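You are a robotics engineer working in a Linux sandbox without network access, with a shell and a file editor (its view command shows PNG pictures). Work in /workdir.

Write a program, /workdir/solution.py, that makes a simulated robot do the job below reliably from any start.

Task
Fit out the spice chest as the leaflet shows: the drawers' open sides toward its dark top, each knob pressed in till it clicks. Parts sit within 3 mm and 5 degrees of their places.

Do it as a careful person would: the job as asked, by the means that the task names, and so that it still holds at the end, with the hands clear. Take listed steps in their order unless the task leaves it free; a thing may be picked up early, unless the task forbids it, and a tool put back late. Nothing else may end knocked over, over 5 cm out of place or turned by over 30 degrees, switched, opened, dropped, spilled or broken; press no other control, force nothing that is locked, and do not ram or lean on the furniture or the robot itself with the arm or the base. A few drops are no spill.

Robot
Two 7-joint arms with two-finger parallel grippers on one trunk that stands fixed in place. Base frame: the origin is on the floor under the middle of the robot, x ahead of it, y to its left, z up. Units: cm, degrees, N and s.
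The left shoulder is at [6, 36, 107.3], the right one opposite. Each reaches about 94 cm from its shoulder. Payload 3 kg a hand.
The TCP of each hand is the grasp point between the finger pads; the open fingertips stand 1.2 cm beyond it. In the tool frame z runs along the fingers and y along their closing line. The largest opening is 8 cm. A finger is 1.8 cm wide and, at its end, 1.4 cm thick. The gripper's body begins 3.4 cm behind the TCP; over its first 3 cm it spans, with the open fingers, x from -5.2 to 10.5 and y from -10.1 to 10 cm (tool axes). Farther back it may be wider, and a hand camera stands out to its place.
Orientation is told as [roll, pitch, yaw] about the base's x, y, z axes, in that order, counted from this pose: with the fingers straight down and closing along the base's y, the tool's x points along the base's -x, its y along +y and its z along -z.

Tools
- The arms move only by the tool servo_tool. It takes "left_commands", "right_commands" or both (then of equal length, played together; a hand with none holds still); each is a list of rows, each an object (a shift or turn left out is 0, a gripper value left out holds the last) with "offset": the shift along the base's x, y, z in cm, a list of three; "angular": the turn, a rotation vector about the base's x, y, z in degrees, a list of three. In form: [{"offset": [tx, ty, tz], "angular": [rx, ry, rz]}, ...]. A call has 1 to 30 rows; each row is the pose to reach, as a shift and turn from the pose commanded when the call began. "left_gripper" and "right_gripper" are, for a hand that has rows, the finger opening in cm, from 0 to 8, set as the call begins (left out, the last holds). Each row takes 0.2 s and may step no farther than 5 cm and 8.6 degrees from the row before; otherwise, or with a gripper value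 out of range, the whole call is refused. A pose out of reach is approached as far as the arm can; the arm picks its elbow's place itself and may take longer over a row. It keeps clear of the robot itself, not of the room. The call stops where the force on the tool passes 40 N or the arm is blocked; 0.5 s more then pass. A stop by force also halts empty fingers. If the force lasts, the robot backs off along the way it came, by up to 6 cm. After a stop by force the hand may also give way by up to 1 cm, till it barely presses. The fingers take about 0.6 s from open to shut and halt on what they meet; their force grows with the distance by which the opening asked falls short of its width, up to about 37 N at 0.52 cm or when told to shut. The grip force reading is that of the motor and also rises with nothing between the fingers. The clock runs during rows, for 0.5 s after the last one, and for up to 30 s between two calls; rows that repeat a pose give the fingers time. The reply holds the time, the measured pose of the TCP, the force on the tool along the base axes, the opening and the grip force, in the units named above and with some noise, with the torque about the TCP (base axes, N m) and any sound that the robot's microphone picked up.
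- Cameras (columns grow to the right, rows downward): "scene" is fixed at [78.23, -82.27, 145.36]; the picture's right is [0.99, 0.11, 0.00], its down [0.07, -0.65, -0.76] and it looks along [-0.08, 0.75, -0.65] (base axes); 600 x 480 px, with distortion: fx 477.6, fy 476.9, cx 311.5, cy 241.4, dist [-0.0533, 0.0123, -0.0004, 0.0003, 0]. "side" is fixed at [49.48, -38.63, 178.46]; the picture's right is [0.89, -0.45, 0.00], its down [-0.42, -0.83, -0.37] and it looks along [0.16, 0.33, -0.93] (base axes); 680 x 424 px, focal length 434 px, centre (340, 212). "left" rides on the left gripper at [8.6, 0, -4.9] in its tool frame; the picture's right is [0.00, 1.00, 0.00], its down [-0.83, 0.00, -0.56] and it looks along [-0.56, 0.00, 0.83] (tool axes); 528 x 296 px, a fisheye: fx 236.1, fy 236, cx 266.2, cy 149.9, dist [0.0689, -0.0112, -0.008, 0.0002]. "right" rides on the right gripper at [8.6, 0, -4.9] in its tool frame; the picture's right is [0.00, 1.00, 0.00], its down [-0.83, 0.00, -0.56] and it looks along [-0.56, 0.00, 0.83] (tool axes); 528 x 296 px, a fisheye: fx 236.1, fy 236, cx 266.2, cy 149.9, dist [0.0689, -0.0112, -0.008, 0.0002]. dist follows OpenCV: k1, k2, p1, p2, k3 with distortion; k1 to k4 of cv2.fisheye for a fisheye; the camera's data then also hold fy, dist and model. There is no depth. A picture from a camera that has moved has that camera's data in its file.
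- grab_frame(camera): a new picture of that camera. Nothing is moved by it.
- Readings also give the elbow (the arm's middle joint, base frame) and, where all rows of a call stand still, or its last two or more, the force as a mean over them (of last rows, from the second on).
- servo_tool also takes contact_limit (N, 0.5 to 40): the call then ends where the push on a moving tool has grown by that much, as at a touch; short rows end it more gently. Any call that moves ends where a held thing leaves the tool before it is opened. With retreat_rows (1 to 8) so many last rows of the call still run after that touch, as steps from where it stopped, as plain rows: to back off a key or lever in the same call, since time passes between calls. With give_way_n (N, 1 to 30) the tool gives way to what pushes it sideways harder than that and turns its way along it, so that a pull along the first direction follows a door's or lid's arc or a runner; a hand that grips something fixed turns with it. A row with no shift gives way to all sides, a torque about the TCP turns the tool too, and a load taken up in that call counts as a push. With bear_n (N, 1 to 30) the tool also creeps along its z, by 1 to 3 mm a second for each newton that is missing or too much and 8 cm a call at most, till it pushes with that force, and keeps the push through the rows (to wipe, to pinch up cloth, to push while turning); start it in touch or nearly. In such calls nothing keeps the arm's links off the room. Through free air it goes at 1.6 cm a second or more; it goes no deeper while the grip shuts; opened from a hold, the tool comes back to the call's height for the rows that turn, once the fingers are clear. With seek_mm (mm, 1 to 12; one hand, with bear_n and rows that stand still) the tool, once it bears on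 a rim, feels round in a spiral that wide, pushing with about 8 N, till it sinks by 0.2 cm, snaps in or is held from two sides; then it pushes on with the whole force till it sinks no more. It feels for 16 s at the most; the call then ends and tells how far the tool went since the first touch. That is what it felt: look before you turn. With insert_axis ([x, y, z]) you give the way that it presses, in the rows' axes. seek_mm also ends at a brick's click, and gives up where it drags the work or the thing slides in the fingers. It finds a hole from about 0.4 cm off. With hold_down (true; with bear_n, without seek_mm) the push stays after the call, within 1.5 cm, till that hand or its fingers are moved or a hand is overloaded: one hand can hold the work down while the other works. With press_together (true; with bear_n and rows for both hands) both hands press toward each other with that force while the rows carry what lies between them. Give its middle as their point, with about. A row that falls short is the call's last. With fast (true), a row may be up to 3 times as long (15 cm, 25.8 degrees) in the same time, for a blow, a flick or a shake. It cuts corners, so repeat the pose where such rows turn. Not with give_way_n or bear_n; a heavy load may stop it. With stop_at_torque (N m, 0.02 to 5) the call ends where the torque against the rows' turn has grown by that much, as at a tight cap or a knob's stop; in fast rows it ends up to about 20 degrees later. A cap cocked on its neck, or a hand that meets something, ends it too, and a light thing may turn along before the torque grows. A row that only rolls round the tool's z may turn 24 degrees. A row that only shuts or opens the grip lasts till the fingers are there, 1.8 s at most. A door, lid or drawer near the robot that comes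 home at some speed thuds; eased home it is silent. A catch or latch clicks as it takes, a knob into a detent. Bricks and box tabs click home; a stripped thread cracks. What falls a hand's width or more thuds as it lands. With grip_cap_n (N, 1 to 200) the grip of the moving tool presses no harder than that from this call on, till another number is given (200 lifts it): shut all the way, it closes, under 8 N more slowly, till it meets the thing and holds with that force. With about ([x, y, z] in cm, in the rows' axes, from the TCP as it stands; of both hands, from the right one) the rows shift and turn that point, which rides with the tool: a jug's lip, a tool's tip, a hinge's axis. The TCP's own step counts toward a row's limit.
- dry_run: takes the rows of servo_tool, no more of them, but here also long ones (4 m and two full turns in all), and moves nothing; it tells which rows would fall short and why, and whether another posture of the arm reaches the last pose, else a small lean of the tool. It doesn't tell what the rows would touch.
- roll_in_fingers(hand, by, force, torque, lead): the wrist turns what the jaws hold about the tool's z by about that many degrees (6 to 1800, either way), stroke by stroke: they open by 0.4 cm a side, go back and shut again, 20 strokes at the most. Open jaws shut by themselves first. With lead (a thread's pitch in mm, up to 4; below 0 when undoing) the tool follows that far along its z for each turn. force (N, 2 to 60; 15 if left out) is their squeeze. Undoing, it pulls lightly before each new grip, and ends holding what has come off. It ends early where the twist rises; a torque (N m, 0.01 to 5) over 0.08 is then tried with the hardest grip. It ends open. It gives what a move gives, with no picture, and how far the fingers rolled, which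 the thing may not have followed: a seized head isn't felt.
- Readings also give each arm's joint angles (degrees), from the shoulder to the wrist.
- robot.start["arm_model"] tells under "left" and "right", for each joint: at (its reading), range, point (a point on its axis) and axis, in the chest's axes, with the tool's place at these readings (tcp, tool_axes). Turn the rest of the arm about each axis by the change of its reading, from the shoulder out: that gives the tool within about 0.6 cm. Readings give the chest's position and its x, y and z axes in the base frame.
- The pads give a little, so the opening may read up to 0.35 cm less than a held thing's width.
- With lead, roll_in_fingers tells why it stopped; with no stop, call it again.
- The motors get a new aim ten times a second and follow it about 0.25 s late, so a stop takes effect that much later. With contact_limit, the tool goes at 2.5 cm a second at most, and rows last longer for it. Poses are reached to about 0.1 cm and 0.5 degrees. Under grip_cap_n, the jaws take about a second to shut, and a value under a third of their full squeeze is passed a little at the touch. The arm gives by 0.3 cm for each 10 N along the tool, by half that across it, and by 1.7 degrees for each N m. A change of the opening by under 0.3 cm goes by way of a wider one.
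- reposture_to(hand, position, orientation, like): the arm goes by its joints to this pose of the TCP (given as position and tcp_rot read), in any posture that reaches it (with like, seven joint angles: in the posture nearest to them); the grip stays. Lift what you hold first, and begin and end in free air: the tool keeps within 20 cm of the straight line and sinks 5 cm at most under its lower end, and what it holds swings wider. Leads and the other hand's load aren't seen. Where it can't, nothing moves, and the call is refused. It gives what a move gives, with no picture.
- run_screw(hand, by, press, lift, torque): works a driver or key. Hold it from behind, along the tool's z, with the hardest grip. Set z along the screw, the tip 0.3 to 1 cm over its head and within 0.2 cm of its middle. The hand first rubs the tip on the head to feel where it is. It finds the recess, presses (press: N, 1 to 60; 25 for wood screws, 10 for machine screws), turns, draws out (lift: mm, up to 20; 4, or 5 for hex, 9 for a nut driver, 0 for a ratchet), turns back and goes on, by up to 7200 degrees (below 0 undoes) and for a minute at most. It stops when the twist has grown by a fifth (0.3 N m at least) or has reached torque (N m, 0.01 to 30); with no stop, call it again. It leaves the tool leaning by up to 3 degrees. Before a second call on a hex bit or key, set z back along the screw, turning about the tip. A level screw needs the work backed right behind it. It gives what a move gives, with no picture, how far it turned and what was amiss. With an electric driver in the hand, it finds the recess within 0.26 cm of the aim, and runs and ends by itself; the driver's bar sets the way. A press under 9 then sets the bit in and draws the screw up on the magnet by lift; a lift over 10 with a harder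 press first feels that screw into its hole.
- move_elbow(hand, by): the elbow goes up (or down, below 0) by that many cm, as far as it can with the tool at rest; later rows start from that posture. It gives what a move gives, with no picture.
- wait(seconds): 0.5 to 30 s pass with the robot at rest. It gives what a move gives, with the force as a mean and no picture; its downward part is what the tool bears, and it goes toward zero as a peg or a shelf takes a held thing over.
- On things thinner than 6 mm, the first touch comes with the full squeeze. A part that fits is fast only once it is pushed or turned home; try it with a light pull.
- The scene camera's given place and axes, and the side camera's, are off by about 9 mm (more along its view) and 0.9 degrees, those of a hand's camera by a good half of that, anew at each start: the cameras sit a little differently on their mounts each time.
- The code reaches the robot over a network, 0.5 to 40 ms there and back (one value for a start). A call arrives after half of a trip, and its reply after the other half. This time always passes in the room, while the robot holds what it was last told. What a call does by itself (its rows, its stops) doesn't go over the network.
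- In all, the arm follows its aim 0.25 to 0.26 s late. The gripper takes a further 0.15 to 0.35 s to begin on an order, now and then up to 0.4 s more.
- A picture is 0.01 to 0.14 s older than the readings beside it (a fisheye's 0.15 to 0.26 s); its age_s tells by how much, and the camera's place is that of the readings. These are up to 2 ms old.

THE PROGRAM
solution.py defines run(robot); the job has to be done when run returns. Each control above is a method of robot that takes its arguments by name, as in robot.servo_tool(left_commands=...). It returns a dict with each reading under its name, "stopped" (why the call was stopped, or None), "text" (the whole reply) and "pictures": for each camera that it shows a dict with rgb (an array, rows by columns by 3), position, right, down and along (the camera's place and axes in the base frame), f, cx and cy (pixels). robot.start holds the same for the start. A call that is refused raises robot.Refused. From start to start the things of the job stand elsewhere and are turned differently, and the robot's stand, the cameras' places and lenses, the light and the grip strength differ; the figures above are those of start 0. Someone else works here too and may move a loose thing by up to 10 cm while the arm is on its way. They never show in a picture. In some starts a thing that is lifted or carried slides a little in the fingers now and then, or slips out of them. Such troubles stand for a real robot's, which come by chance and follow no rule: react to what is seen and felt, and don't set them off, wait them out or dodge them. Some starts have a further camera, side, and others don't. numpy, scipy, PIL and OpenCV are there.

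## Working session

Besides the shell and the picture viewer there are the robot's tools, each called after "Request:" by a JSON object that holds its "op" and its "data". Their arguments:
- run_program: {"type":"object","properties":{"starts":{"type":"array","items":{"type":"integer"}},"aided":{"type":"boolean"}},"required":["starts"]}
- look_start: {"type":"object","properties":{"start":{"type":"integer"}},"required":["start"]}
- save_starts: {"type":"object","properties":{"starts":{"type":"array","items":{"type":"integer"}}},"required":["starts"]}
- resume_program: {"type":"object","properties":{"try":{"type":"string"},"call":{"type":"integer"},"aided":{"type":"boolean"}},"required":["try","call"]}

Start 0 reads:
time: 0.0
left_position: [52.66, 21.26, 100.62]
left_tcp_rot: [0.0, 0.0, 0.0]
left_force: [-0.1, 1.1, 1.2]
left_torque: [0.03, 0.03, -0.01]
left_opening: 7.99
left_gripper_force: 0.0
left_joint angles: [10.0, -5.3, 7.4, 134.9, 0.9, 50.3, 16.8]
left_elbow: [11.14, 34.14, 139.45]
right_position: [47.73, -23.51, 106.32]
right_tcp_rot: [0.0, 0.0, 0.0]
right_force: [-0.1, 0.0, -0.3]
right_torque: [0.01, -0.01, -0.02]
right_opening: 8.0
right_gripper_force: 0.1
right_joint angles: [7.9, -19.0, 8.3, 140.0, 3.1, 58.9, 14.1]
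right_elbow: [3.34, -35.16, 139.84]
chest position: [0.0, -0.02, 107.3]
chest axes: [[1.0, 0.0, 0.0], [0.0, 1.0, 0.0], [0.0, 0.0, 1.0]]
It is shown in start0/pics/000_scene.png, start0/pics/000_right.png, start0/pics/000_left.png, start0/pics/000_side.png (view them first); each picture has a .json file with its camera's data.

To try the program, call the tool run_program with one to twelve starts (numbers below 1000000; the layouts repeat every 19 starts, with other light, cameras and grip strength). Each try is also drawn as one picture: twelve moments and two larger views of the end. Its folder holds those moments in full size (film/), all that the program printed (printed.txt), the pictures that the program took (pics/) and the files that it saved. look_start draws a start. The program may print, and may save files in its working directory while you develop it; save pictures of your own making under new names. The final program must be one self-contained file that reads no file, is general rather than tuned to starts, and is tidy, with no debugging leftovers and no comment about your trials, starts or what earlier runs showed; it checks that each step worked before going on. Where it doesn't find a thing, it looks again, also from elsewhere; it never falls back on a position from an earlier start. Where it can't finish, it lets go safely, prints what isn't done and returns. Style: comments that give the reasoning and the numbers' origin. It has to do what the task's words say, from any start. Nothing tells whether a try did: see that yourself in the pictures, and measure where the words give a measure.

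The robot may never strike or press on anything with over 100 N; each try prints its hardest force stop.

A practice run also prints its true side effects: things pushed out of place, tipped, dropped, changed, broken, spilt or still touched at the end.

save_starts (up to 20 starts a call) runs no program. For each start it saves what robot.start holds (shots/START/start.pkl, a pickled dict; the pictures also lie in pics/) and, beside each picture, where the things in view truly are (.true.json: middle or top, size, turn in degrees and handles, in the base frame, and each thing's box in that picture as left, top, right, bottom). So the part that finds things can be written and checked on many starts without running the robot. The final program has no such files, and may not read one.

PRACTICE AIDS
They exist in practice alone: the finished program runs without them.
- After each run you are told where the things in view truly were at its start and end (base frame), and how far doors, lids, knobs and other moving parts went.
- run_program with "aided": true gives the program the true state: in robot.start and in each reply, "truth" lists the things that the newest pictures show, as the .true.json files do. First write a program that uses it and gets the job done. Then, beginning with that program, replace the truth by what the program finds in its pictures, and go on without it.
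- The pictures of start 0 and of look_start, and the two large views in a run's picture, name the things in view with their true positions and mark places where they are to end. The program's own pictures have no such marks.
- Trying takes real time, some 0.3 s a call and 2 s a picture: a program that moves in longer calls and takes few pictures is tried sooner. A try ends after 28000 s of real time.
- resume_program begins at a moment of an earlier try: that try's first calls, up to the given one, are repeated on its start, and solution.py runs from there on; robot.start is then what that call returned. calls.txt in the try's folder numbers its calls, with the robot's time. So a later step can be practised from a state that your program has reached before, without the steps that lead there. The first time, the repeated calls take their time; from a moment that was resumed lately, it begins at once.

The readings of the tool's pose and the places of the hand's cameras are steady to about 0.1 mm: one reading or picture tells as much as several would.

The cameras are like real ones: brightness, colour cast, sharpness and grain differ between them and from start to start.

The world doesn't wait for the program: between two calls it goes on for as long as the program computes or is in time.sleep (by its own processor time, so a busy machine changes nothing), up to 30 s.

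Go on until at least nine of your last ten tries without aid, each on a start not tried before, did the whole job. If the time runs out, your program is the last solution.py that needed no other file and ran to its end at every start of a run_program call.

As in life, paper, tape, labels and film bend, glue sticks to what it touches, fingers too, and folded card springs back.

```bash
cd /workdir; ls -laR . | head -50; cat start0/pics/*.json; nproc; free -g; python3 -c "import sys,cv2,numpy,scipy;print(sys.version,cv2.__version__,numpy.__version__,scipy.__version__)"
```

```text
.:
total 16
drwxr-xr-x  4 agent agent 4096 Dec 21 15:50 .
drwxr-xr-x 22 root  root  4096 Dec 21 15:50 ..
drwxr-xr-x  2 agent agent 4096 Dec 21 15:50 pics
drwxr-xr-x  3 agent agent 4096 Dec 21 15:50 start0

./pics:
total 8
drwxr-xr-x 2 agent agent 4096 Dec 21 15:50 .
drwxr-xr-x 4 agent agent 4096 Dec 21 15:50 ..

./start0:
total 12
drwxr-xr-x 3 agent agent 4096 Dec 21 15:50 .
drwxr-xr-x 4 agent agent 4096 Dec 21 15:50 ..
drwxr-xr-x 2 agent agent 4096 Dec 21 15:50 pics

./start0/pics:
total 1268
drwxr-xr-x 2 agent agent   4096 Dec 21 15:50 .
drwxr-xr-x 3 agent agent   4096 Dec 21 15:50 ..
-rw-r--r-- 1 agent agent    266 Jan  1  1970 000_left.json
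-rw-r--r-- 1 agent agent 216552 Jan  1  1970 000_left.png
-rw-r--r-- 1 agent agent    267 Jan  1  1970 000_right.json
-rw-r--r-- 1 agent agent 238258 Jan  1  1970 000_right.png
-rw-r--r-- 1 agent agent    274 Jan  1  1970 000_scene.json
-rw-r--r-- 1 agent agent 403550 Jan  1  1970 000_scene.png
-rw-r--r-- 1 agent agent    197 Jan  1  1970 000_side.json
-rw-r--r-- 1 agent agent 407395 Jan  1  1970 000_side.png
{"position": [44.02, 21.28, 105.58], "right": [0.0, 1.0, -0.001], "down": [0.8264, 0.0005, 0.5632], "along": [0.5632, -0.0009, -0.8264], "f": 236.1, "cx": 266.2, "cy": 149.9, "fy": 236.0, "dist": [0.0689, -0.0112, -0.008, 0.0002], "model": "fisheye", "age_s": 0.197}{"position": [39.1, -23.52, 111.12], "right": [0.0003, 1.0, -0.001], "down": [0.8265, 0.0003, 0.5629], "along": [0.5629, -0.001, -0.8265], "f": 236.1, "cx": 266.2, "cy": 149.9, "fy": 236.0, "dist": [0.0689, -0.0112, -0.008, 0.0002], "model": "fisheye", "age_s": 0.21}{"position": [78.23, -82.27, 145.36], "right": [0.9938, 0.1111, 0.0], "down": [0.0727, -0.6502, -0.7563], "along": [-0.084, 0.7516, -0.6542], "f": 477.6, "cx": 311.5, "cy": 241.4, "fy": 476.9, "dist": [-0.0533, 0.0123, -0.0004, 0.0003, 0], "model": "radial", "age_s": 0.046}{"position": [49.48, -38.63, 178.46], "right": [0.8932, -0.4496, 0.0], "down": [-0.4185, -0.8315, -0.3654], "along": [0.1643, 0.3264, -0.9308], "f": 434.1, "cx": 340.0, "cy": 212.0, "age_s": 0.042}2
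               total        used        free      shared  buff/cache   available
Mem:               3           0           3           0           0           3
Swap:              0           0           0
3.13.15 (main, Aug  5 2026, 12:25:43) [GCC 15.3.0] 4.12.0 2.3.5 1.16.1
```

View /workdir/start0/pics/000_scene.png

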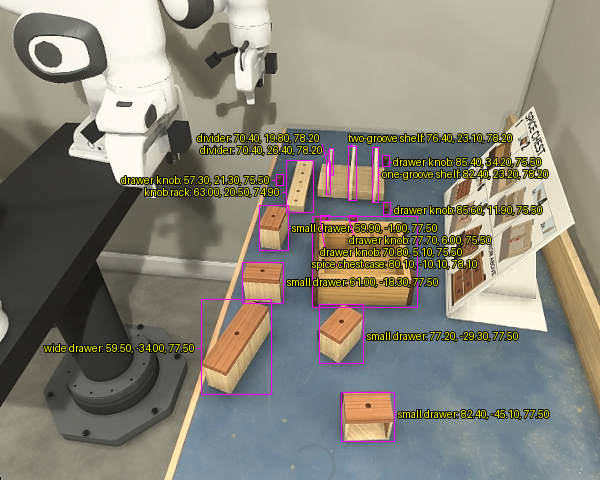

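View /workdir/start0/pics/000_right.png

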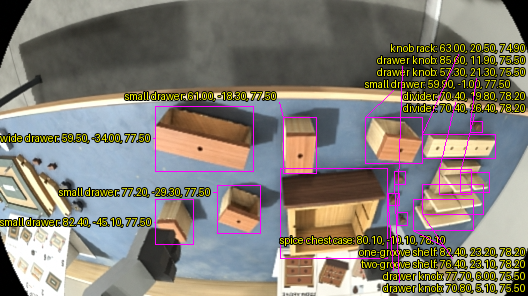

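View /workdir/start0/pics/000_left.png

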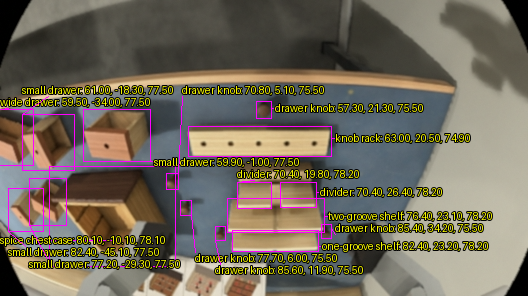

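View /workdir/start0/pics/000_side.png

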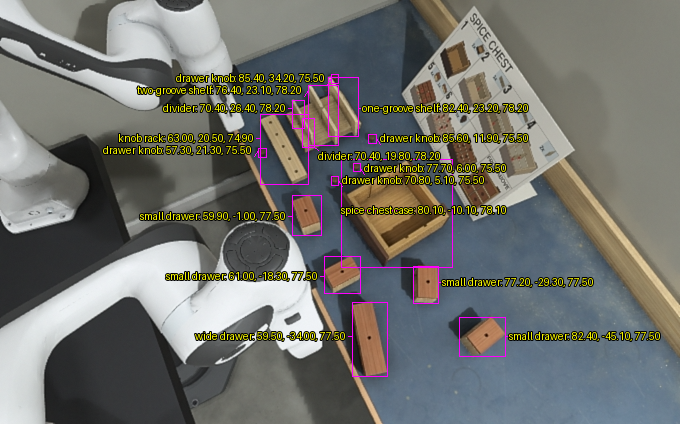

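Request:
{"op": "save_starts", "data": {"starts": [0,1,2,3,4,5,6,7,8,9,10,11,12,13,14,15,16,17,18]}}

```text
shots/0: start.pkl, pics/000_scene.true.json, pics/000_right.true.json, pics/000_left.true.json, pics/000_side.true.json
shots/1: start.pkl, pics/000_scene.true.json, pics/000_right.true.json, pics/000_left.true.json, pics/000_side.true.json
shots/2: start.pkl, pics/000_scene.true.json, pics/000_right.true.json, pics/000_left.true.json, pics/000_side.true.json
shots/3: start.pkl, pics/000_scene.true.json, pics/000_right.true.json, pics/000_left.true.json, pics/000_side.true.json
shots/4: start.pkl, pics/000_scene.true.json, pics/000_right.true.json, pics/000_left.true.json, pics/000_side.true.json
shots/5: start.pkl, pics/000_scene.true.json, pics/000_right.true.json, pics/000_left.true.json, pics/000_side.true.json
shots/6: start.pkl, pics/000_scene.true.json, pics/000_right.true.json, pics/000_left.true.json, pics/000_side.true.json
shots/7: start.pkl, pics/000_scene.true.json, pics/000_right.true.json, pics/000_left.true.json, pics/000_side.true.json
shots/8: start.pkl, pics/000_scene.true.json, pics/000_right.true.json, pics/000_left.true.json, pics/000_side.true.json
shots/9: start.pkl, pics/000_scene.true.json, pics/000_right.true.json, pics/000_left.true.json, pics/000_side.true.json
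shots/10: start.pkl, pics/000_scene.true.json, pics/000_right.true.json, pics/000_left.true.json, pics/000_side.true.json
shots/11: start.pkl, pics/000_scene.true.json, pics/000_right.true.json, pics/000_left.true.json, pics/000_side.true.json
shots/12: start.pkl, pics/000_scene.true.json, pics/000_right.true.json, pics/000_left.true.json, pics/000_side.true.json
shots/13: start.pkl, pics/000_scene.true.json, pics/000_right.true.json, pics/000_left.true.json, pics/000_side.true.json
shots/14: start.pkl, pics/000_scene.true.json, pics/000_right.true.json, pics/000_left.true.json, pics/000_side.true.json
shots/15: start.pkl, pics/000_scene.true.json, pics/000_right.true.json, pics/000_left.true.json, pics/000_side.true.json
shots/16: start.pkl, pics/000_scene.true.json, pics/000_right.true.json, pics/000_left.true.json, pics/000_side.true.json
shots/17: start.pkl, pics/000_scene.true.json, pics/000_right.true.json, pics/000_left.true.json, pics/000_side.true.json
shots/18: start.pkl, pics/000_scene.true.json, pics/000_right.true.json, pics/000_left.true.json, pics/000_side.true.json
```

```bash
cd /workdir; ls shots/0 shots/0/pics; python3 -c "
import json
print(json.dumps(json.load(open('shots/0/pics/000_scene.true.json'))))
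import pickle
d=pickle.load(open('shots/0/start.pkl','rb'))
for k,v in d.items():
    if k=='pictures':
        for c,p in v.items(): print(c,{a:(b if a!='rgb' else b.shape) for a,b in p.items()})
    else: print(k,v)
"
```

```text
shots/0:
pics
start.pkl

shots/0/pics:
000_left.json
000_left.png
000_left.true.json
000_right.json
000_right.png
000_right.true.json
000_scene.json
000_scene.png
000_scene.true.json
000_side.json
000_side.png
000_side.true.json
{"time_s": 0.0, "things": [{"name": "spice chest case", "centre": [80.1, -10.1, 78.1], "size": [19.4, 19.8, 8.3], "yaw": 95.0, "tilt": 0, "foot_top_z": [74.0, 82.3], "box": [312, 216, 417, 307]}, {"name": "one-groove shelf", "centre": [82.4, 23.2, 78.2], "size": [15.9, 0.8, 7.0], "yaw": -90.0, "tilt": 0, "foot_top_z": [74.7, 81.7], "box": [372, 147, 378, 202]}, {"name": "two-groove shelf", "centre": [76.4, 23.1, 78.2], "size": [15.9, 0.8, 7.0], "yaw": -90.0, "tilt": 0, "foot_top_z": [74.7, 81.7], "box": [348, 146, 356, 200]}, {"name": "divider", "centre": [70.4, 26.4, 78.2], "size": [5.0, 0.6, 7.0], "yaw": -90.0, "tilt": 0, "foot_top_z": [74.7, 81.7], "box": [329, 148, 333, 175]}, {"name": "divider", "centre": [70.4, 19.8, 78.2], "size": [5.0, 0.6, 7.0], "yaw": -90.0, "tilt": 0, "foot_top_z": [74.7, 81.7], "box": [326, 161, 330, 194]}, {"name": "wide drawer", "centre": [59.5, -34.0, 77.5], "size": [15.0, 4.5, 7.0], "yaw": 73.0, "tilt": 0, "foot_top_z": [74.0, 81.0], "box": [201, 299, 271, 394]}, {"name": "small drawer", "centre": [61.0, -18.3, 77.5], "size": [7.1, 4.5, 7.0], "yaw": 1.0, "tilt": 0, "foot_top_z": [74.0, 81.0], "box": [242, 262, 283, 303]}, {"name": "small drawer", "centre": [82.4, -45.1, 77.5], "size": [7.1, 4.5, 7.0], "yaw": -171.0, "tilt": 0, "foot_top_z": [74.0, 81.0], "box": [341, 392, 394, 441]}, {"name":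 "small drawer", "centre": [59.9, -1.0, 77.5], "size": [7.1, 4.5, 7.0], "yaw": 84.0, "tilt": 0, "foot_top_z": [74.0, 81.0], "box": [259, 205, 288, 250]}, {"name": "small drawer", "centre": [77.2, -29.3, 77.5], "size": [7.1, 4.5, 7.0], "yaw": 60.0, "tilt": 0, "foot_top_z": [74.0, 81.0], "box": [319, 304, 363, 363]}, {"name": "drawer knob", "centre": [77.7, 6.0, 75.5], "size": [1.9, 1.9, 3.0], "yaw": -40.0, "tilt": 0, "foot_top_z": [74.0, 77.0], "box": [349, 215, 357, 221]}, {"name": "drawer knob", "centre": [85.4, 34.2, 75.5], "size": [1.9, 1.9, 3.0], "yaw": -104.0, "tilt": 0, "foot_top_z": [74.0, 77.0], "box": [382, 155, 389, 166]}, {"name": "drawer knob", "centre": [57.3, 21.3, 75.5], "size": [1.9, 1.9, 3.0], "yaw": -143.0, "tilt": 0, "foot_top_z": [74.0, 77.0], "box": [276, 174, 283, 185]}, {"name": "drawer knob", "centre": [70.8, 5.1, 75.5], "size": [1.9, 1.9, 3.0], "yaw": 107.0, "tilt": 0, "foot_top_z": [74.0, 77.0], "box": [320, 215, 329, 220]}, {"name": "drawer knob", "centre": [85.6, 11.9, 75.5], "size": [1.9, 1.9, 3.0], "yaw": 97.0, "tilt": 0, "foot_top_z": [74.0, 77.0], "box": [383, 202, 390, 214]}, {"name": "knob rack", "centre": [63.0, 20.5, 74.9], "size": [21.0, 4.4, 1.9], "yaw": -90.0, "tilt": 0, "foot_top_z": [74.0, 75.9], "box": [286, 160, 313, 212]}]}
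stopped None
text time: 0.0
left_position: [52.66, 21.26, 100.62]
left_tcp_rot: [0.0, 0.0, 0.0]
left_force: [-0.1, 1.1, 1.2]
left_torque: [0.03, 0.03, -0.01]
left_opening: 7.99
left_gripper_force: 0.0
left_joint angles: [10.0, -5.3, 7.4, 134.9, 0.9, 50.3, 16.8]
left_elbow: [11.14, 34.14, 139.45]
right_position: [47.73, -23.51, 106.32]
right_tcp_rot: [0.0, 0.0, 0.0]
right_force: [-0.1, 0.0, -0.3]
right_torque: [0.01, -0.01, -0.02]
right_opening: 8.0
right_gripper_force: 0.1
right_joint angles: [7.9, -19.0, 8.3, 140.0, 3.1, 58.9, 14.1]
right_elbow: [3.34, -35.16, 139.84]
chest position: [0.0, -0.02, 107.3]
chest axes: [[1.0, 0.0, 0.0], [0.0, 1.0, 0.0], [0.0, 0.0, 1.0]]
time 0.0
left_position [52.66, 21.26, 100.62]
left_tcp_rot [0.0, 0.0, 0.0]
left_force [-0.1, 1.1, 1.2]
left_torque [0.03, 0.03, -0.01]
left_opening 7.99
left_gripper_force 0.0
left_joint angles [10.0, -5.3, 7.4, 134.9, 0.9, 50.3, 16.8]
left_elbow [11.14, 34.14, 139.45]
right_position [47.73, -23.51, 106.32]
right_tcp_rot [0.0, 0.0, 0.0]
right_force [-0.1, 0.0, -0.3]
right_torque [0.01, -0.01, -0.02]
right_opening 8.0
right_gripper_force 0.1
right_joint angles [7.9, -19.0, 8.3, 140.0, 3.1, 58.9, 14.1]
right_elbow [3.34, -35.16, 139.84]
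chest position [0.0, -0.02, 107.3]
chest axes [[1.0, 0.0, 0.0], [0.0, 1.0, 0.0], [0.0, 0.0, 1.0]]
scene {'position': array([ 78.23, -82.27, 145.36]), 'right': array([0.9938, 0.1111, 0.    ]), 'down': array([ 0.0727, -0.6502, -0.7563]), 'along': array([-0.084 ,  0.7516, -0.6542]), 'f': 477.6, 'cx': 311.5, 'cy': 241.4, 'fy': 476.9, 'dist': array([-0.0533,  0.0123, -0.0004,  0.0003,  0.    ]), 'model': 'radial', 'age_s': 0.046, 'rgb': (480, 600, 3)}
right {'position': array([ 39.1 , -23.52, 111.12]), 'right': array([ 3.e-04,  1.e+00, -1.e-03]), 'down': array([8.265e-01, 3.000e-04, 5.629e-01]), 'along': array([ 0.5629, -0.001 , -0.8265]), 'f': 236.1, 'cx': 266.2, 'cy': 149.9, 'fy': 236.0, 'dist': array([ 0.0689, -0.0112, -0.008 ,  0.0002]), 'model': 'fisheye', 'age_s': 0.21, 'rgb': (296, 528, 3)}
left {'position': array([ 44.02,  21.28, 105.58]), 'right': array([ 0.   ,  1.   , -0.001]), 'down': array([8.264e-01, 5.000e-04, 5.632e-01]), 'along': array([ 0.5632, -0.0009, -0.8264]), 'f': 236.1, 'cx': 266.2, 'cy': 149.9, 'fy': 236.0, 'dist': array([ 0.0689, -0.0112, -0.008 ,  0.0002]), 'model': 'fisheye', 'age_s': 0.197, 'rgb': (296, 528, 3)}
side {'position': array([ 49.48, -38.63, 178.46]), 'right': array([ 0.8932, -0.4496,  0.    ]), 'down': array([-0.4185, -0.8315, -0.3654]), 'along': array([ 0.1643,  0.3264, -0.9308]), 'f': 434.1, 'cx': 340.0, 'cy': 212.0, 'age_s': 0.042, 'rgb': (424, 680, 3)}
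arm_model {'left': {'at': [10.02, -5.29, 7.42, 134.95, 0.89, 50.31, 16.85], 'range': [[-164.0, 164.0], [-99.0, 99.0], [-164.0, 164.0], [6.0, 174.0], [-164.0, 164.0], [-33.0, 179.0], [-209.0, 119.0]], 'point': [[6.0, 36.0, 0.0], [6.0, 36.0, 0.0], [3.13, 36.51, 31.47], [10.97, 34.04, 32.22], [44.25, 23.83, 14.04], [44.25, 23.83, 14.04], [52.67, 21.28, 3.34]], 'axis': [[0.0, 0.0, -1.0], [0.174, 0.9848, 0.0], [0.0908, -0.016, -0.9957], [0.2992, 0.9541, 0.0119], [-0.7364, 0.2229, 0.6388], [0.2897, 0.9571, 0.0], [0.0001, 0.0, 1.0]], 'slides': [False, False, False, False, False, False, False], 'tcp': [52.67, 21.28, -6.66], 'tool_axes': [[-1.0, -0.0001, 0.0001], [-0.0001, 1.0, 0.0], [-0.0001, 0.0, -1.0]]}, 'right': {'at': [7.92, -18.96, 8.3, 139.95, 3.14, 58.85, 14.14], 'range': [[-164.0, 164.0], [-99.0, 99.0], [-164.0, 164.0], [6.0, 174.0], [-164.0, 164.0], [-33.0, 179.0], [-209.0, 119.0]], 'point': [[6.0, -36.0, 0.0], [6.0, -36.0, 0.0], [-4.17, -37.41, 29.89], [3.31, -35.17, 32.54], [39.2, -25.66, 19.73], [39.2, -25.66, 19.73], [47.74, -23.51, 9.03]], 'axis': [[0.0, 0.0, 1.0], [-0.1377, 0.9905, 0.0], [-0.3218, -0.0447, 0.9458], [-0.2715, 0.9613, -0.0469], [0.8299, 0.2091, -0.5172], [-0.2444, 0.9697, 0.0], [0.0001, 0.0, -1.0]], 'slides': [False, False, False, False, False, False, False], 'tcp': [47.74, -23.51, -0.97], 'tool_axes': [[-1.0, 0.0, -0.0001], [0.0, 1.0, 0.0], [0.0001, 0.0, -1.0]]}}
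```

```bash
cd /workdir; mkdir -p tmp; cat > crop.py <<'E'
import sys,cv2
f,x0,y0,x1,y1,s=sys.argv[1],*map(int,sys.argv[2:7])
im=cv2.imread(f)[y0:y1,x0:x1]
cv2.imwrite(sys.argv[7] if len(sys.argv)>7 else 'tmp/c.png',cv2.resize(im,None,fx=s,fy=s,interpolation=cv2.INTER_CUBIC))
E
python3 crop.py shots/0/pics/000_scene.png 190 90 600 460 3 tmp/a.png
python3 crop.py shots/0/pics/000_side.png 240 0 600 400 3 tmp/b.png
python3 crop.py shots/0/pics/000_right.png 0 0 528 296 3 tmp/c.png
python3 crop.py shots/0/pics/000_left.png 0 0 528 296 3 tmp/d.png
python3 - <<'E'
import json,pickle
for s in range(19):
    th={}
    for c in ['scene','side','left','right']:
        try:
            for t in json.load(open(f'shots/{s}/pics/000_{c}.true.json'))['things']:
                th[(t['name'],tuple(t['centre']))]=t
        except Exception as e: print(e)
    d=pickle.load(open(f'shots/{s}/start.pkl','rb'))
    print('start',s,list(d['pictures']),d['left_position'],d['right_position'],d['chest position'],d['pictures']['scene']['position'])
    for t in th.values(): print('   ',t['name'],t['centre'],t['size'],t['yaw'],t['tilt'])
E
```

```text
start 0 ['scene', 'right', 'left', 'side'] [52.66, 21.26, 100.62] [47.73, -23.51, 106.32] [0.0, -0.02, 107.3] [ 78.23 -82.27 145.36]
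    spice chest case [80.1, -10.1, 78.1] [19.4, 19.8, 8.3] 95.0 0
    one-groove shelf [82.4, 23.2, 78.2] [15.9, 0.8, 7.0] -90.0 0
    two-groove shelf [76.4, 23.1, 78.2] [15.9, 0.8, 7.0] -90.0 0
    divider [70.4, 26.4, 78.2] [5.0, 0.6, 7.0] -90.0 0
    divider [70.4, 19.8, 78.2] [5.0, 0.6, 7.0] -90.0 0
    wide drawer [59.5, -34.0, 77.5] [15.0, 4.5, 7.0] 73.0 0
    small drawer [61.0, -18.3, 77.5] [7.1, 4.5, 7.0] 1.0 0
    small drawer [82.4, -45.1, 77.5] [7.1, 4.5, 7.0] -171.0 0
    small drawer [59.9, -1.0, 77.5] [7.1, 4.5, 7.0] 84.0 0
    small drawer [77.2, -29.3, 77.5] [7.1, 4.5, 7.0] 60.0 0
    drawer knob [77.7, 6.0, 75.5] [1.9, 1.9, 3.0] -40.0 0
    drawer knob [85.4, 34.2, 75.5] [1.9, 1.9, 3.0] -104.0 0
    drawer knob [57.3, 21.3, 75.5] [1.9, 1.9, 3.0] -143.0 0
    drawer knob [70.8, 5.1, 75.5] [1.9, 1.9, 3.0] 107.0 0
    drawer knob [85.6, 11.9, 75.5] [1.9, 1.9, 3.0] 97.0 0
    knob rack [63.0, 20.5, 74.9] [21.0, 4.4, 1.9] -90.0 0
start 1 ['scene', 'right', 'left', 'side'] [47.4, 27.51, 108.18] [54.34, -17.0, 106.36] [-0.01, 0.0, 107.31] [ 26.56 -62.6  142.21]
    spice chest case [76.7, -1.4, 78.1] [19.4, 19.8, 8.3] 140.0 0
    one-groove shelf [85.0, 22.2, 78.2] [15.9, 0.8, 7.0] -90.0 0
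    two-groove shelf [79.0, 22.1, 78.2] [15.9, 0.8, 7.0] -90.0 0
    divider [73.0, 25.4, 78.2] [5.0, 0.6, 7.0] -90.0 0
    divider [73.0, 18.8, 78.2] [5.0, 0.6, 7.0] -90.0 0
    wide drawer [65.4, -34.5, 77.5] [15.0, 4.5, 7.0] 91.0 0
    small drawer [61.1, -20.7, 77.5] [7.1, 4.5, 7.0] 171.0 0
    small drawer [77.2, -21.1, 77.5] [7.1, 4.5, 7.0] 107.0 0
    small drawer [79.7, -34.2, 77.5] [7.1, 4.5, 7.0] 46.0 0
    small drawer [90.2, -26.5, 77.5] [7.1, 4.5, 7.0] -59.0 0
    drawer knob [57.9, 23.9, 75.5] [1.9, 1.9, 3.0] 172.0 0
    drawer knob [67.6, 15.6, 75.5] [1.9, 1.9, 3.0] 72.0 0
    drawer knob [64.6, 41.5, 75.5] [1.9, 1.9, 3.0] -45.0 0
    drawer knob [67.6, 26.1, 75.5] [1.9, 1.9, 3.0] 6.0 0
    drawer knob [72.9, 35.3, 75.5] [1.9, 1.9, 3.0] 134.0 0
    knob rack [63.0, 25.5, 74.9] [21.0, 4.4, 1.9] -90.0 0
start 2 ['scene', 'right', 'left', 'side'] [53.46, 16.51, 105.21] [50.4, -18.34, 104.97] [-0.03, -0.0, 107.3] [ 44.78 -82.85 189.17]
    spice chest case [75.0, -0.5, 78.1] [19.4, 19.8, 8.3] 90.0 0
    one-groove shelf [89.1, 23.9, 78.2] [15.9, 0.8, 7.0] -94.0 0
    two-groove shelf [83.1, 24.3, 78.2] [15.9, 0.8, 7.0] -94.0 0
    divider [77.3, 28.0, 78.2] [5.0, 0.6, 7.0] -94.0 0
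    divider [76.9, 21.4, 78.2] [5.0, 0.6, 7.0] -94.0 0
    wide drawer [58.0, -14.5, 77.5] [15.0, 4.5, 7.0] 86.0 0
    small drawer [72.0, -42.2, 77.5] [7.1, 4.5, 7.0] 115.0 0
    small drawer [71.9, -26.4, 77.5] [7.1, 4.5, 7.0] -42.0 0
    small drawer [81.2, -16.3, 77.5] [7.1, 4.5, 7.0] 133.0 0
    small drawer [83.4, -26.7, 77.5] [7.1, 4.5, 7.0] 164.0 0
    drawer knob [76.2, 13.0, 75.5] [1.9, 1.9, 3.0] -113.0 0
    drawer knob [55.3, 30.3, 75.5] [1.9, 1.9, 3.0] 52.0 0
    drawer knob [82.4, 36.1, 75.5] [1.9, 1.9, 3.0] -82.0 0
    drawer knob [74.4, 35.2, 75.5] [1.9, 1.9, 3.0] 144.0 0
    drawer knob [68.5, 42.3, 75.5] [1.9, 1.9, 3.0] 58.0 0
    knob rack [63.0, 25.5, 74.9] [21.0, 4.4, 1.9] -90.0 0
start 3 ['scene', 'right', 'left', 'side'] [25.78, 59.61, 104.72] [52.18, -9.39, 107.41] [0.01, 0.0, 107.3] [ 57.21 -68.12 159.01]
    spice chest case [82.9, 9.8, 78.1] [19.4, 19.8, 8.3] 87.0 0
    one-groove shelf [89.6, 33.8, 78.2] [15.9, 0.8, 7.0] -94.0 0
    two-groove shelf [83.6, 34.3, 78.2] [15.9, 0.8, 7.0] -94.0 0
    divider [77.9, 38.0, 78.2] [5.0, 0.6, 7.0] -94.0 0
    divider [77.4, 31.4, 78.2] [5.0, 0.6, 7.0] -94.0 0
    wide drawer [67.1, -25.2, 77.5] [15.0, 4.5, 7.0] -84.0 0
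    small drawer [89.7, -30.2, 77.5] [7.1, 4.5, 7.0] -47.0 0
    small drawer [77.9, -24.6, 77.5] [7.1, 4.5, 7.0] -163.0 0
    small drawer [88.1, -12.8, 77.5] [7.1, 4.5, 7.0] 157.0 0
    small drawer [74.6, -12.6, 77.5] [7.1, 4.5, 7.0] -13.0 0
    drawer knob [69.4, 14.8, 75.5] [1.9, 1.9, 3.0] 106.0 0
    drawer knob [83.4, 46.4, 75.5] [1.9, 1.9, 3.0] 171.0 0
    drawer knob [78.4, 45.7, 75.5] [1.9, 1.9, 3.0] -82.0 0
    drawer knob [64.5, 12.3, 75.5] [1.9, 1.9, 3.0] -151.0 0
    drawer knob [64.0, 18.0, 75.5] [1.9, 1.9, 3.0] 42.0 0
start 4 ['scene', 'right', 'left', 'side'] [64.8, 23.72, 106.09] [53.15, -19.86, 105.5] [0.01, 0.0, 107.29] [ 83.47 -70.43 152.94]
    spice chest case [67.5, -6.9, 78.1] [19.4, 19.8, 8.3] 93.0 0
    one-groove shelf [89.4, 22.8, 78.2] [15.9, 0.8, 7.0] -95.0 0
    two-groove shelf [83.5, 23.3, 78.2] [15.9, 0.8, 7.0] -95.0 0
    divider [77.8, 27.1, 78.2] [5.0, 0.6, 7.0] -95.0 0
    divider [77.2, 20.6, 78.2] [5.0, 0.6, 7.0] -95.0 0
    wide drawer [61.6, -34.5, 77.5] [15.0, 4.5, 7.0] -73.0 0
    small drawer [77.4, -25.1, 77.5] [7.1, 4.5, 7.0] 120.0 0
    small drawer [79.2, -40.5, 77.5] [7.1, 4.5, 7.0] 92.0 0
    small drawer [82.7, -2.8, 77.5] [7.1, 4.5, 7.0] 90.0 0
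    small drawer [88.4, -38.1, 77.5] [7.1, 4.5, 7.0] 22.0 0
    drawer knob [82.6, 39.0, 75.5] [1.9, 1.9, 3.0] 5.0 0
    drawer knob [56.5, 20.6, 75.5] [1.9, 1.9, 3.0] -56.0 0
    drawer knob [64.4, 37.3, 75.5] [1.9, 1.9, 3.0] 39.0 0
    drawer knob [57.5, 28.9, 75.5] [1.9, 1.9, 3.0] -22.0 0
    drawer knob [72.8, 9.4, 75.5] [1.9, 1.9, 3.0] 115.0 0
    knob rack [63.0, 20.5, 74.9] [21.0, 4.4, 1.9] -90.0 0
start 5 ['scene', 'right', 'left', 'side'] [48.99, 20.82, 100.38] [46.17, -24.03, 110.81] [-0.01, -0.01, 107.3] [ 57.55 -83.33 189.21]
    spice chest case [75.0, -0.5, 78.1] [19.4, 19.8, 8.3] 90.0 0
    one-groove shelf [86.3, 23.6, 78.2] [15.9, 0.8, 7.0] -87.0 0
    two-groove shelf [80.4, 23.3, 78.2] [15.9, 0.8, 7.0] -87.0 0
    divider [74.2, 26.3, 78.2] [5.0, 0.6, 7.0] -87.0 0
    divider [74.5, 19.7, 78.2] [5.0, 0.6, 7.0] -87.0 0
    wide drawer [73.1, -38.2, 77.5] [15.0, 4.5, 7.0] 118.0 0
    small drawer [64.8, -22.3, 77.5] [7.1, 4.5, 7.0] 31.0 0
    small drawer [75.6, -18.0, 77.5] [7.1, 4.5, 7.0] 12.0 0
    small drawer [89.0, -24.5, 77.5] [7.1, 4.5, 7.0] 102.0 0
    small drawer [85.1, -37.5, 77.5] [7.1, 4.5, 7.0] -176.0 0
    drawer knob [81.0, 34.9, 75.5] [1.9, 1.9, 3.0] -41.0 0
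    drawer knob [60.6, 3.0, 75.5] [1.9, 1.9, 3.0] -175.0 0
    drawer knob [73.6, 32.9, 75.5] [1.9, 1.9, 3.0] 151.0 0
    drawer knob [66.9, 39.8, 75.5] [1.9, 1.9, 3.0] 158.0 0
    drawer knob [58.4, 22.3, 75.5] [1.9, 1.9, 3.0] -44.0 0
    knob rack [63.0, 25.5, 74.9] [21.0, 4.4, 1.9] -90.0 0
start 6 ['scene', 'right', 'left', 'side'] [49.86, 23.91, 109.12] [55.11, -16.61, 102.33] [0.0, -0.0, 107.29] [  39.66 -105.35  163.34]
    spice chest case [77.0, 1.9, 78.1] [19.4, 19.8, 8.3] 93.0 0
    one-groove shelf [83.4, 28.4, 78.2] [15.9, 0.8, 7.0] -91.0 0
    two-groove shelf [77.4, 28.5, 78.2] [15.9, 0.8, 7.0] -91.0 0
    divider [71.5, 31.9, 78.2] [5.0, 0.6, 7.0] -91.0 0
    divider [71.3, 25.3, 78.2] [5.0, 0.6, 7.0] -91.0 0
    wide drawer [62.0, -21.5, 77.5] [15.0, 4.5, 7.0] -124.0 0
    small drawer [81.3, -13.3, 77.5] [7.1, 4.5, 7.0] -156.0 0
    small drawer [82.1, -43.7, 77.5] [7.1, 4.5, 7.0] 143.0 0
    small drawer [75.9, -27.7, 77.5] [7.1, 4.5, 7.0] -146.0 0
    small drawer [88.6, -24.7, 77.5] [7.1, 4.5, 7.0] -127.0 0
    drawer knob [58.8, 1.8, 75.5] [1.9, 1.9, 3.0] -118.0 0
    drawer knob [60.1, 9.0, 75.5] [1.9, 1.9, 3.0] -133.0 0
    drawer knob [57.8, 23.2, 75.5] [1.9, 1.9, 3.0] -29.0 0
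    drawer knob [60.5, 43.9, 75.5] [1.9, 1.9, 3.0] 121.0 0
    drawer knob [55.1, 11.9, 75.5] [1.9, 1.9, 3.0] -24.0 0
    knob rack [63.0, 25.5, 74.9] [21.0, 4.4, 1.9] -90.0 0
start 7 ['scene', 'right', 'left', 'side'] [61.15, 27.06, 103.3] [55.25, -18.57, 105.12] [0.0, 0.01, 107.28] [ 52.87 -76.31 146.45]
    spice chest case [73.4, 2.0, 78.1] [19.4, 19.8, 8.3] -9.0 0
    one-groove shelf [88.2, 32.1, 78.2] [15.9, 0.8, 7.0] -67.0 0
    two-groove shelf [82.7, 29.7, 78.2] [15.9, 0.8, 7.0] -67.0 0
    divider [75.9, 30.3, 78.2] [5.0, 0.6, 7.0] -67.0 0
    divider [78.5, 24.3, 78.2] [5.0, 0.6, 7.0] -67.0 0
    wide drawer [62.8, -36.2, 77.5] [15.0, 4.5, 7.0] -143.0 0
    small drawer [66.6, -16.5, 77.5] [7.1, 4.5, 7.0] -79.0 0
    small drawer [57.8, -18.8, 77.5] [7.1, 4.5, 7.0] -108.0 0
    small drawer [81.4, -27.6, 77.5] [7.1, 4.5, 7.0] 88.0 0
    small drawer [92.0, -40.0, 77.5] [7.1, 4.5, 7.0] -83.0 0
    drawer knob [69.5, 38.9, 75.5] [1.9, 1.9, 3.0] -120.0 0
    drawer knob [63.4, 45.6, 75.5] [1.9, 1.9, 3.0] 68.0 0
    drawer knob [67.4, 33.3, 75.5] [1.9, 1.9, 3.0] -77.0 0
    drawer knob [91.9, 17.7, 75.5] [1.9, 1.9, 3.0] -16.0 0
    drawer knob [54.8, 17.7, 75.5] [1.9, 1.9, 3.0] -111.0 0
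    knob rack [63.0, 25.5, 74.9] [21.0, 4.4, 1.9] -90.0 0
start 8 ['scene', 'right', 'left', 'side'] [56.08, 15.72, 102.55] [55.23, -32.49, 107.79] [-0.01, 0.0, 107.29] [ 63.64 -75.93 151.61]
    spice chest case [72.0, -3.6, 78.1] [19.4, 19.8, 8.3] 108.0 0
    one-groove shelf [86.6, 20.9, 78.2] [15.9, 0.8, 7.0] -94.0 0
    two-groove shelf [80.7, 21.3, 78.2] [15.9, 0.8, 7.0] -94.0 0
    divider [74.9, 25.0, 78.2] [5.0, 0.6, 7.0] -94.0 0
    divider [74.4, 18.4, 78.2] [5.0, 0.6, 7.0] -94.0 0
    wide drawer [62.2, -33.4, 77.5] [15.0, 4.5, 7.0] -114.0 0
    small drawer [83.3, -23.7, 77.5] [7.1, 4.5, 7.0] -93.0 0
    small drawer [73.9, -43.7, 77.5] [7.1, 4.5, 7.0] -136.0 0
    small drawer [90.1, -29.2, 77.5] [7.1, 4.5, 7.0] -93.0 0
    small drawer [76.8, -33.6, 77.5] [7.1, 4.5, 7.0] -149.0 0
    drawer knob [57.0, 35.9, 75.5] [1.9, 1.9, 3.0] -129.0 0
    drawer knob [70.3, 33.5, 75.5] [1.9, 1.9, 3.0] -69.0 0
    drawer knob [54.7, 8.2, 75.5] [1.9, 1.9, 3.0] -63.0 0
    drawer knob [89.6, 6.2, 75.5] [1.9, 1.9, 3.0] 88.0 0
    drawer knob [65.7, 23.8, 74.8] [1.9, 1.9, 3.0] 83.0 76
    knob rack [60.6, 21.9, 74.9] [21.0, 4.4, 1.9] -95.0 0
start 9 ['scene', 'right', 'left', 'side'] [49.17, 28.49, 101.65] [57.47, -11.66, 109.09] [-0.03, -0.03, 107.3] [ 21.25 -61.26 139.81]
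    spice chest case [74.3, 4.1, 78.1] [19.4, 19.8, 8.3] 93.0 0
    one-groove shelf [82.8, 37.2, 78.2] [15.9, 0.8, 7.0] -106.0 0
    two-groove shelf [77.1, 38.9, 78.2] [15.9, 0.8, 7.0] -106.0 0
    divider [72.2, 43.7, 78.2] [5.0, 0.6, 7.0] -106.0 0
    divider [70.4, 37.4, 78.2] [5.0, 0.6, 7.0] -106.0 0
    wide drawer [85.4, -17.7, 77.5] [15.0, 4.5, 7.0] 99.0 0
    small drawer [56.7, 7.0, 77.5] [7.1, 4.5, 7.0] 112.0 0
    small drawer [70.1, -13.0, 77.5] [7.1, 4.5, 7.0] -5.0 0
    small drawer [69.0, -24.6, 77.5] [7.1, 4.5, 7.0] 70.0 0
    small drawer [83.3, -35.9, 77.5] [7.1, 4.5, 7.0] -142.0 0
    drawer knob [63.6, 48.8, 75.5] [1.9, 1.9, 3.0] 178.0 0
    drawer knob [59.0, 14.3, 75.5] [1.9, 1.9, 3.0] 113.0 0
    drawer knob [75.1, 26.9, 75.5] [1.9, 1.9, 3.0] -54.0 0
    drawer knob [54.4, 20.6, 75.5] [1.9, 1.9, 3.0] -167.0 0
    drawer knob [65.4, 52.6, 75.5] [1.9, 1.9, 3.0] -170.0 0
    knob rack [63.0, 35.5, 74.9] [21.0, 4.4, 1.9] -90.0 0
start 10 ['scene', 'right', 'left', 'side'] [59.94, 26.84, 102.99] [56.05, -19.56, 107.38] [0.0, -0.01, 107.3] [101.26 -63.93 141.23]
    spice chest case [73.6, 2.3, 78.1] [19.4, 19.8, 8.3] 7.0 0
    one-groove shelf [86.1, 36.5, 78.2] [15.9, 0.8, 7.0] -80.0 0
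    two-groove shelf [80.2, 35.5, 78.2] [15.9, 0.8, 7.0] -80.0 0
    divider [73.7, 37.7, 78.2] [5.0, 0.6, 7.0] -80.0 0
    divider [74.8, 31.2, 78.2] [5.0, 0.6, 7.0] -80.0 0
    wide drawer [57.6, -14.7, 77.5] [15.0, 4.5, 7.0] -90.0 0
    small drawer [79.9, -30.0, 77.5] [7.1, 4.5, 7.0] -154.0 0
    small drawer [68.7, -16.2, 77.5] [7.1, 4.5, 7.0] 107.0 0
    small drawer [66.4, -31.2, 77.5] [7.1, 4.5, 7.0] 144.0 0
    small drawer [93.5, -21.1, 77.5] [7.1, 4.5, 7.0] 136.0 0
    drawer knob [57.6, 40.7, 75.5] [1.9, 1.9, 3.0] -111.0 0
    drawer knob [90.2, 16.3, 75.5] [1.9, 1.9, 3.0] 0.0 0
    drawer knob [67.9, 20.2, 75.5] [1.9, 1.9, 3.0] 151.0 0
    drawer knob [78.5, 48.5, 75.5] [1.9, 1.9, 3.0] 128.0 0
    drawer knob [72.9, 47.6, 75.5] [1.9, 1.9, 3.0] 12.0 0
    knob rack [63.0, 35.5, 74.9] [21.0, 4.4, 1.9] -90.0 0
start 11 ['scene', 'right', 'left', 'side'] [51.05, 19.91, 108.55] [57.57, -21.0, 103.59] [0.0, 0.01, 107.31] [ 99.27 -86.77 184.91]
    spice chest case [64.9, 1.3, 78.1] [19.4, 19.8, 8.3] 77.0 0
    one-groove shelf [89.5, 25.6, 78.2] [15.9, 0.8, 7.0] -100.0 0
    two-groove shelf [83.6, 26.7, 78.2] [15.9, 0.8, 7.0] -100.0 0
    divider [78.2, 31.0, 78.2] [5.0, 0.6, 7.0] -100.0 0
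    divider [77.1, 24.5, 78.2] [5.0, 0.6, 7.0] -100.0 0
    wide drawer [71.0, -28.7, 77.5] [15.0, 4.5, 7.0] 6.0 0
    small drawer [83.0, -43.8, 77.5] [7.1, 4.5, 7.0] 144.0 0
    small drawer [67.6, -39.8, 77.5] [7.1, 4.5, 7.0] 41.0 0
    small drawer [71.4, -18.5, 77.5] [7.1, 4.5, 7.0] -102.0 0
    small drawer [86.6, -30.5, 77.5] [7.1, 4.5, 7.0] -36.0 0
    drawer knob [75.2, 40.8, 75.5] [1.9, 1.9, 3.0] -133.0 0
    drawer knob [56.8, 18.6, 75.5] [1.9, 1.9, 3.0] -86.0 0
    drawer knob [66.4, 40.8, 75.5] [1.9, 1.9, 3.0] 18.0 0
    drawer knob [71.2, 28.9, 75.5] [1.9, 1.9, 3.0] 171.0 0
    drawer knob [67.4, 17.4, 75.5] [1.9, 1.9, 3.0] 166.0 0
    knob rack [63.0, 25.5, 74.9] [21.0, 4.4, 1.9] -90.0 0
start 12 ['scene', 'right', 'left', 'side'] [45.2, 30.61, 106.68] [49.25, -17.14, 106.58] [0.0, -0.01, 107.3] [103.32 -93.23 173.77]
    spice chest case [74.5, 4.5, 78.1] [19.4, 19.8, 8.3] 80.0 0
    one-groove shelf [86.2, 29.7, 78.2] [15.9, 0.8, 7.0] -121.0 0
    two-groove shelf [81.1, 32.8, 78.2] [15.9, 0.8, 7.0] -121.0 0
    divider [77.7, 38.7, 78.2] [5.0, 0.6, 7.0] -121.0 0
    divider [74.3, 33.1, 78.2] [5.0, 0.6, 7.0] -121.0 0
    wide drawer [70.4, -36.8, 77.5] [15.0, 4.5, 7.0] -90.0 0
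    small drawer [77.3, -18.8, 77.5] [7.1, 4.5, 7.0] 85.0 0
    small drawer [62.5, -14.5, 77.5] [7.1, 4.5, 7.0] 37.0 0
    small drawer [86.6, -12.9, 77.5] [7.1, 4.5, 7.0] -112.0 0
    small drawer [94.1, -29.6, 77.5] [7.1, 4.5, 7.0] 168.0 0
    drawer knob [88.9, 12.9, 75.5] [1.9, 1.9, 3.0] 145.0 0
    drawer knob [59.8, 0.6, 75.5] [1.9, 1.9, 3.0] -44.0 0
    drawer knob [70.2, 49.3, 75.5] [1.9, 1.9, 3.0] 63.0 0
    drawer knob [55.2, 29.9, 75.5] [1.9, 1.9, 3.0] 81.0 0
    drawer knob [78.5, 19.2, 75.5] [1.9, 1.9, 3.0] 44.0 0
    knob rack [63.0, 30.5, 74.9] [21.0, 4.4, 1.9] -90.0 0
start 13 ['scene', 'right', 'left', 'side'] [47.73, 24.83, 109.71] [55.17, -13.95, 100.93] [-0.0, -0.01, 107.31] [ 45.56 -74.88 144.51]
    spice chest case [76.3, -5.8, 78.1] [19.4, 19.8, 8.3] 90.0 0
    one-groove shelf [84.3, 24.9, 78.2] [15.9, 0.8, 7.0] -87.0 0
    two-groove shelf [78.4, 24.6, 78.2] [15.9, 0.8, 7.0] -87.0 0
    divider [72.2, 27.5, 78.2] [5.0, 0.6, 7.0] -87.0 0
    divider [72.6, 20.9, 78.2] [5.0, 0.6, 7.0] -87.0 0
    wide drawer [62.3, -20.8, 77.5] [15.0, 4.5, 7.0] -90.0 0
    small drawer [69.5, 9.2, 77.5] [7.1, 4.5, 7.0] 171.0 0
    small drawer [79.2, -41.5, 77.5] [7.1, 4.5, 7.0] -91.0 0
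    small drawer [76.9, -23.0, 77.5] [7.1, 4.5, 7.0] 176.0 0
    small drawer [92.2, -34.4, 77.5] [7.1, 4.5, 7.0] -160.0 0
    drawer knob [56.6, 28.5, 75.5] [1.9, 1.9, 3.0] -17.0 0
    drawer knob [56.6, 2.2, 75.5] [1.9, 1.9, 3.0] 76.0 0
    drawer knob [84.3, 37.1, 75.5] [1.9, 1.9, 3.0] -171.0 0
    drawer knob [76.8, 8.8, 75.5] [1.9, 1.9, 3.0] -78.0 0
    drawer knob [60.4, 12.1, 75.5] [1.9, 1.9, 3.0] 73.0 0
    knob rack [63.0, 25.5, 74.9] [21.0, 4.4, 1.9] -90.0 0
start 14 ['scene', 'right', 'left', 'side'] [48.18, 21.37, 110.74] [57.51, -34.7, 111.41] [0.0, -0.02, 107.29] [100.07 -93.72 175.8 ]
    spice chest case [69.3, -3.1, 78.1] [19.4, 19.8, 8.3] 88.0 0
    one-groove shelf [87.4, 25.7, 78.2] [15.9, 0.8, 7.0] -86.0 0
    two-groove shelf [81.5, 25.3, 78.2] [15.9, 0.8, 7.0] -86.0 0
    divider [75.3, 28.2, 78.2] [5.0, 0.6, 7.0] -86.0 0
    divider [75.7, 21.6, 78.2] [5.0, 0.6, 7.0] -86.0 0
    wide drawer [70.7, -20.4, 77.5] [15.0, 4.5, 7.0] 164.0 0
    small drawer [67.4, -30.5, 77.5] [7.1, 4.5, 7.0] 73.0 0
    small drawer [86.1, -7.7, 77.5] [7.1, 4.5, 7.0] -21.0 0
    small drawer [77.2, -41.5, 77.5] [7.1, 4.5, 7.0] 66.0 0
    small drawer [95.8, -29.6, 77.5] [7.1, 4.5, 7.0] 115.0 0
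    drawer knob [76.4, 43.4, 75.5] [1.9, 1.9, 3.0] -154.0 0
    drawer knob [61.1, 9.9, 75.5] [1.9, 1.9, 3.0] -80.0 0
    drawer knob [56.1, 17.2, 75.5] [1.9, 1.9, 3.0] 102.0 0
    drawer knob [74.0, 15.2, 75.5] [1.9, 1.9, 3.0] 32.0 0
    drawer knob [83.3, 38.9, 75.5] [1.9, 1.9, 3.0] 22.0 0
    knob rack [63.0, 25.5, 74.9] [21.0, 4.4, 1.9] -90.0 0
start 15 ['scene', 'right', 'left', 'side'] [57.25, 21.64, 106.09] [59.38, -30.81, 109.55] [-0.01, -0.02, 107.3] [111.48 -68.   153.02]
    spice chest case [78.8, 2.9, 78.1] [19.4, 19.8, 8.3] 178.0 0
    one-groove shelf [87.0, 26.9, 78.2] [15.9, 0.8, 7.0] -105.0 0
    two-groove shelf [81.2, 28.5, 78.2] [15.9, 0.8, 7.0] -105.0 0
    divider [76.3, 33.3, 78.2] [5.0, 0.6, 7.0] -105.0 0
    divider [74.5, 26.9, 78.2] [5.0, 0.6, 7.0] -105.0 0
    wide drawer [61.3, -30.9, 77.5] [15.0, 4.5, 7.0] -73.0 0
    small drawer [74.7, -25.7, 77.5] [7.1, 4.5, 7.0] 99.0 0
    small drawer [65.6, -14.1, 77.5] [7.1, 4.5, 7.0] 78.0 0
    small drawer [83.9, -18.8, 77.5] [7.1, 4.5, 7.0] 70.0 0
    small drawer [74.6, -46.9, 77.5] [7.1, 4.5, 7.0] -6.0 0
    drawer knob [60.8, 11.8, 75.5] [1.9, 1.9, 3.0] -107.0 0
    drawer knob [57.3, -8.6, 75.5] [1.9, 1.9, 3.0] -29.0 0
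    drawer knob [89.2, 16.0, 75.5] [1.9, 1.9, 3.0] 96.0 0
    drawer knob [65.1, -5.4, 75.5] [1.9, 1.9, 3.0] 105.0 0
    drawer knob [63.6, 0.8, 75.5] [1.9, 1.9, 3.0] -173.0 0
    knob rack [63.0, 25.5, 74.9] [21.0, 4.4, 1.9] -90.0 0
start 16 ['scene', 'right', 'left', 'side'] [53.42, 22.52, 104.96] [53.8, -18.21, 104.82] [0.01, -0.02, 107.29] [ 49.81 -75.06 197.09]
    spice chest case [80.2, -9.4, 78.1] [19.4, 19.8, 8.3] -3.0 0
    one-groove shelf [85.0, 20.5, 78.2] [15.9, 0.8, 7.0] -90.0 0
    two-groove shelf [79.0, 20.5, 78.2] [15.9, 0.8, 7.0] -90.0 0
    divider [73.0, 23.8, 78.2] [5.0, 0.6, 7.0] -90.0 0
    divider [73.0, 17.2, 78.2] [5.0, 0.6, 7.0] -90.0 0
    wide drawer [63.2, -36.7, 77.5] [15.0, 4.5, 7.0] -100.0 0
    small drawer [64.7, -15.4, 77.5] [7.1, 4.5, 7.0] -85.0 0
    small drawer [89.1, -41.7, 77.5] [7.1, 4.5, 7.0] -48.0 0
    small drawer [75.0, -38.0, 77.5] [7.1, 4.5, 7.0] -104.0 0
    small drawer [75.9, -25.2, 77.5] [7.1, 4.5, 7.0] -20.0 0
    drawer knob [66.2, 4.9, 75.5] [1.9, 1.9, 3.0] -172.0 0
    drawer knob [70.8, 5.4, 75.5] [1.9, 1.9, 3.0] -107.0 0
    drawer knob [59.1, 34.1, 75.5] [1.9, 1.9, 3.0] -59.0 0
    drawer knob [93.3, 29.6, 75.5] [1.9, 1.9, 3.0] -72.0 0
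    drawer knob [80.7, 9.0, 75.5] [1.9, 1.9, 3.0] -19.0 0
    knob rack [63.0, 20.5, 74.9] [21.0, 4.4, 1.9] -90.0 0
start 17 ['scene', 'right', 'left', 'side'] [49.57, 17.77, 109.68] [50.22, -22.63, 111.11] [-0.01, 0.01, 107.3] [  36.29 -100.16  160.63]
    spice chest case [75.6, 1.9, 78.1] [19.4, 19.8, 8.3] 92.0 0
    one-groove shelf [88.8, 27.8, 78.2] [15.9, 0.8, 7.0] -95.0 0
    two-groove shelf [82.9, 28.4, 78.2] [15.9, 0.8, 7.0] -95.0 0
    divider [77.2, 32.2, 78.2] [5.0, 0.6, 7.0] -95.0 0
    divider [76.6, 25.7, 78.2] [5.0, 0.6, 7.0] -95.0 0
    wide drawer [62.9, -24.4, 77.5] [15.0, 4.5, 7.0] -96.0 0
    small drawer [76.3, -14.1, 77.5] [7.1, 4.5, 7.0] 132.0 0
    small drawer [65.7, -38.0, 77.5] [7.1, 4.5, 7.0] -167.0 0
    small drawer [73.8, -32.0, 77.5] [7.1, 4.5, 7.0] -86.0 0
    small drawer [89.4, -28.9, 77.5] [7.1, 4.5, 7.0] -112.0 0
    drawer knob [67.1, 39.7, 75.5] [1.9, 1.9, 3.0] -62.0 0
    drawer knob [56.7, 36.5, 75.5] [1.9, 1.9, 3.0] -178.0 0
    drawer knob [61.6, 7.3, 75.5] [1.9, 1.9, 3.0] -127.0 0
    drawer knob [58.6, 42.2, 75.5] [1.9, 1.9, 3.0] -100.0 0
    drawer knob [59.6, -9.3, 75.5] [1.9, 1.9, 3.0] 1.0 0
    knob rack [63.0, 25.5, 74.9] [21.0, 4.4, 1.9] -90.0 0
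start 18 ['scene', 'right', 'left', 'side'] [46.31, 33.43, 111.11] [59.81, -19.65, 108.86] [0.01, -0.0, 107.3] [102.12 -86.02 166.52]
    spice chest case [79.0, 10.3, 78.1] [19.4, 19.8, 8.3] -119.0 0
    one-groove shelf [84.5, 38.1, 78.2] [15.9, 0.8, 7.0] -92.0 0
    two-groove shelf [78.5, 38.3, 78.2] [15.9, 0.8, 7.0] -92.0 0
    divider [72.6, 41.8, 78.2] [5.0, 0.6, 7.0] -92.0 0
    divider [72.4, 35.2, 78.2] [5.0, 0.6, 7.0] -92.0 0
    wide drawer [59.6, 15.5, 77.5] [15.0, 4.5, 7.0] -98.0 0
    small drawer [73.2, -26.2, 77.5] [7.1, 4.5, 7.0] -75.0 0
    small drawer [86.3, -24.6, 77.5] [7.1, 4.5, 7.0] -71.0 0
    small drawer [84.3, -9.0, 77.5] [7.1, 4.5, 7.0] -16.0 0
    small drawer [67.0, -7.6, 77.5] [7.1, 4.5, 7.0] 176.0 0
    drawer knob [67.9, 26.9, 75.5] [1.9, 1.9, 3.0] -85.0 0
    drawer knob [90.8, 30.1, 75.5] [1.9, 1.9, 3.0] 171.0 0
    drawer knob [57.1, 30.7, 75.5] [1.9, 1.9, 3.0] 138.0 0
    drawer knob [55.7, 34.6, 75.5] [1.9, 1.9, 3.0] 175.0 0
    drawer knob [56.5, 46.0, 75.5] [1.9, 1.9, 3.0] 35.0 0
    knob rack [63.0, 35.5, 74.9] [21.0, 4.4, 1.9] -90.0 0
```

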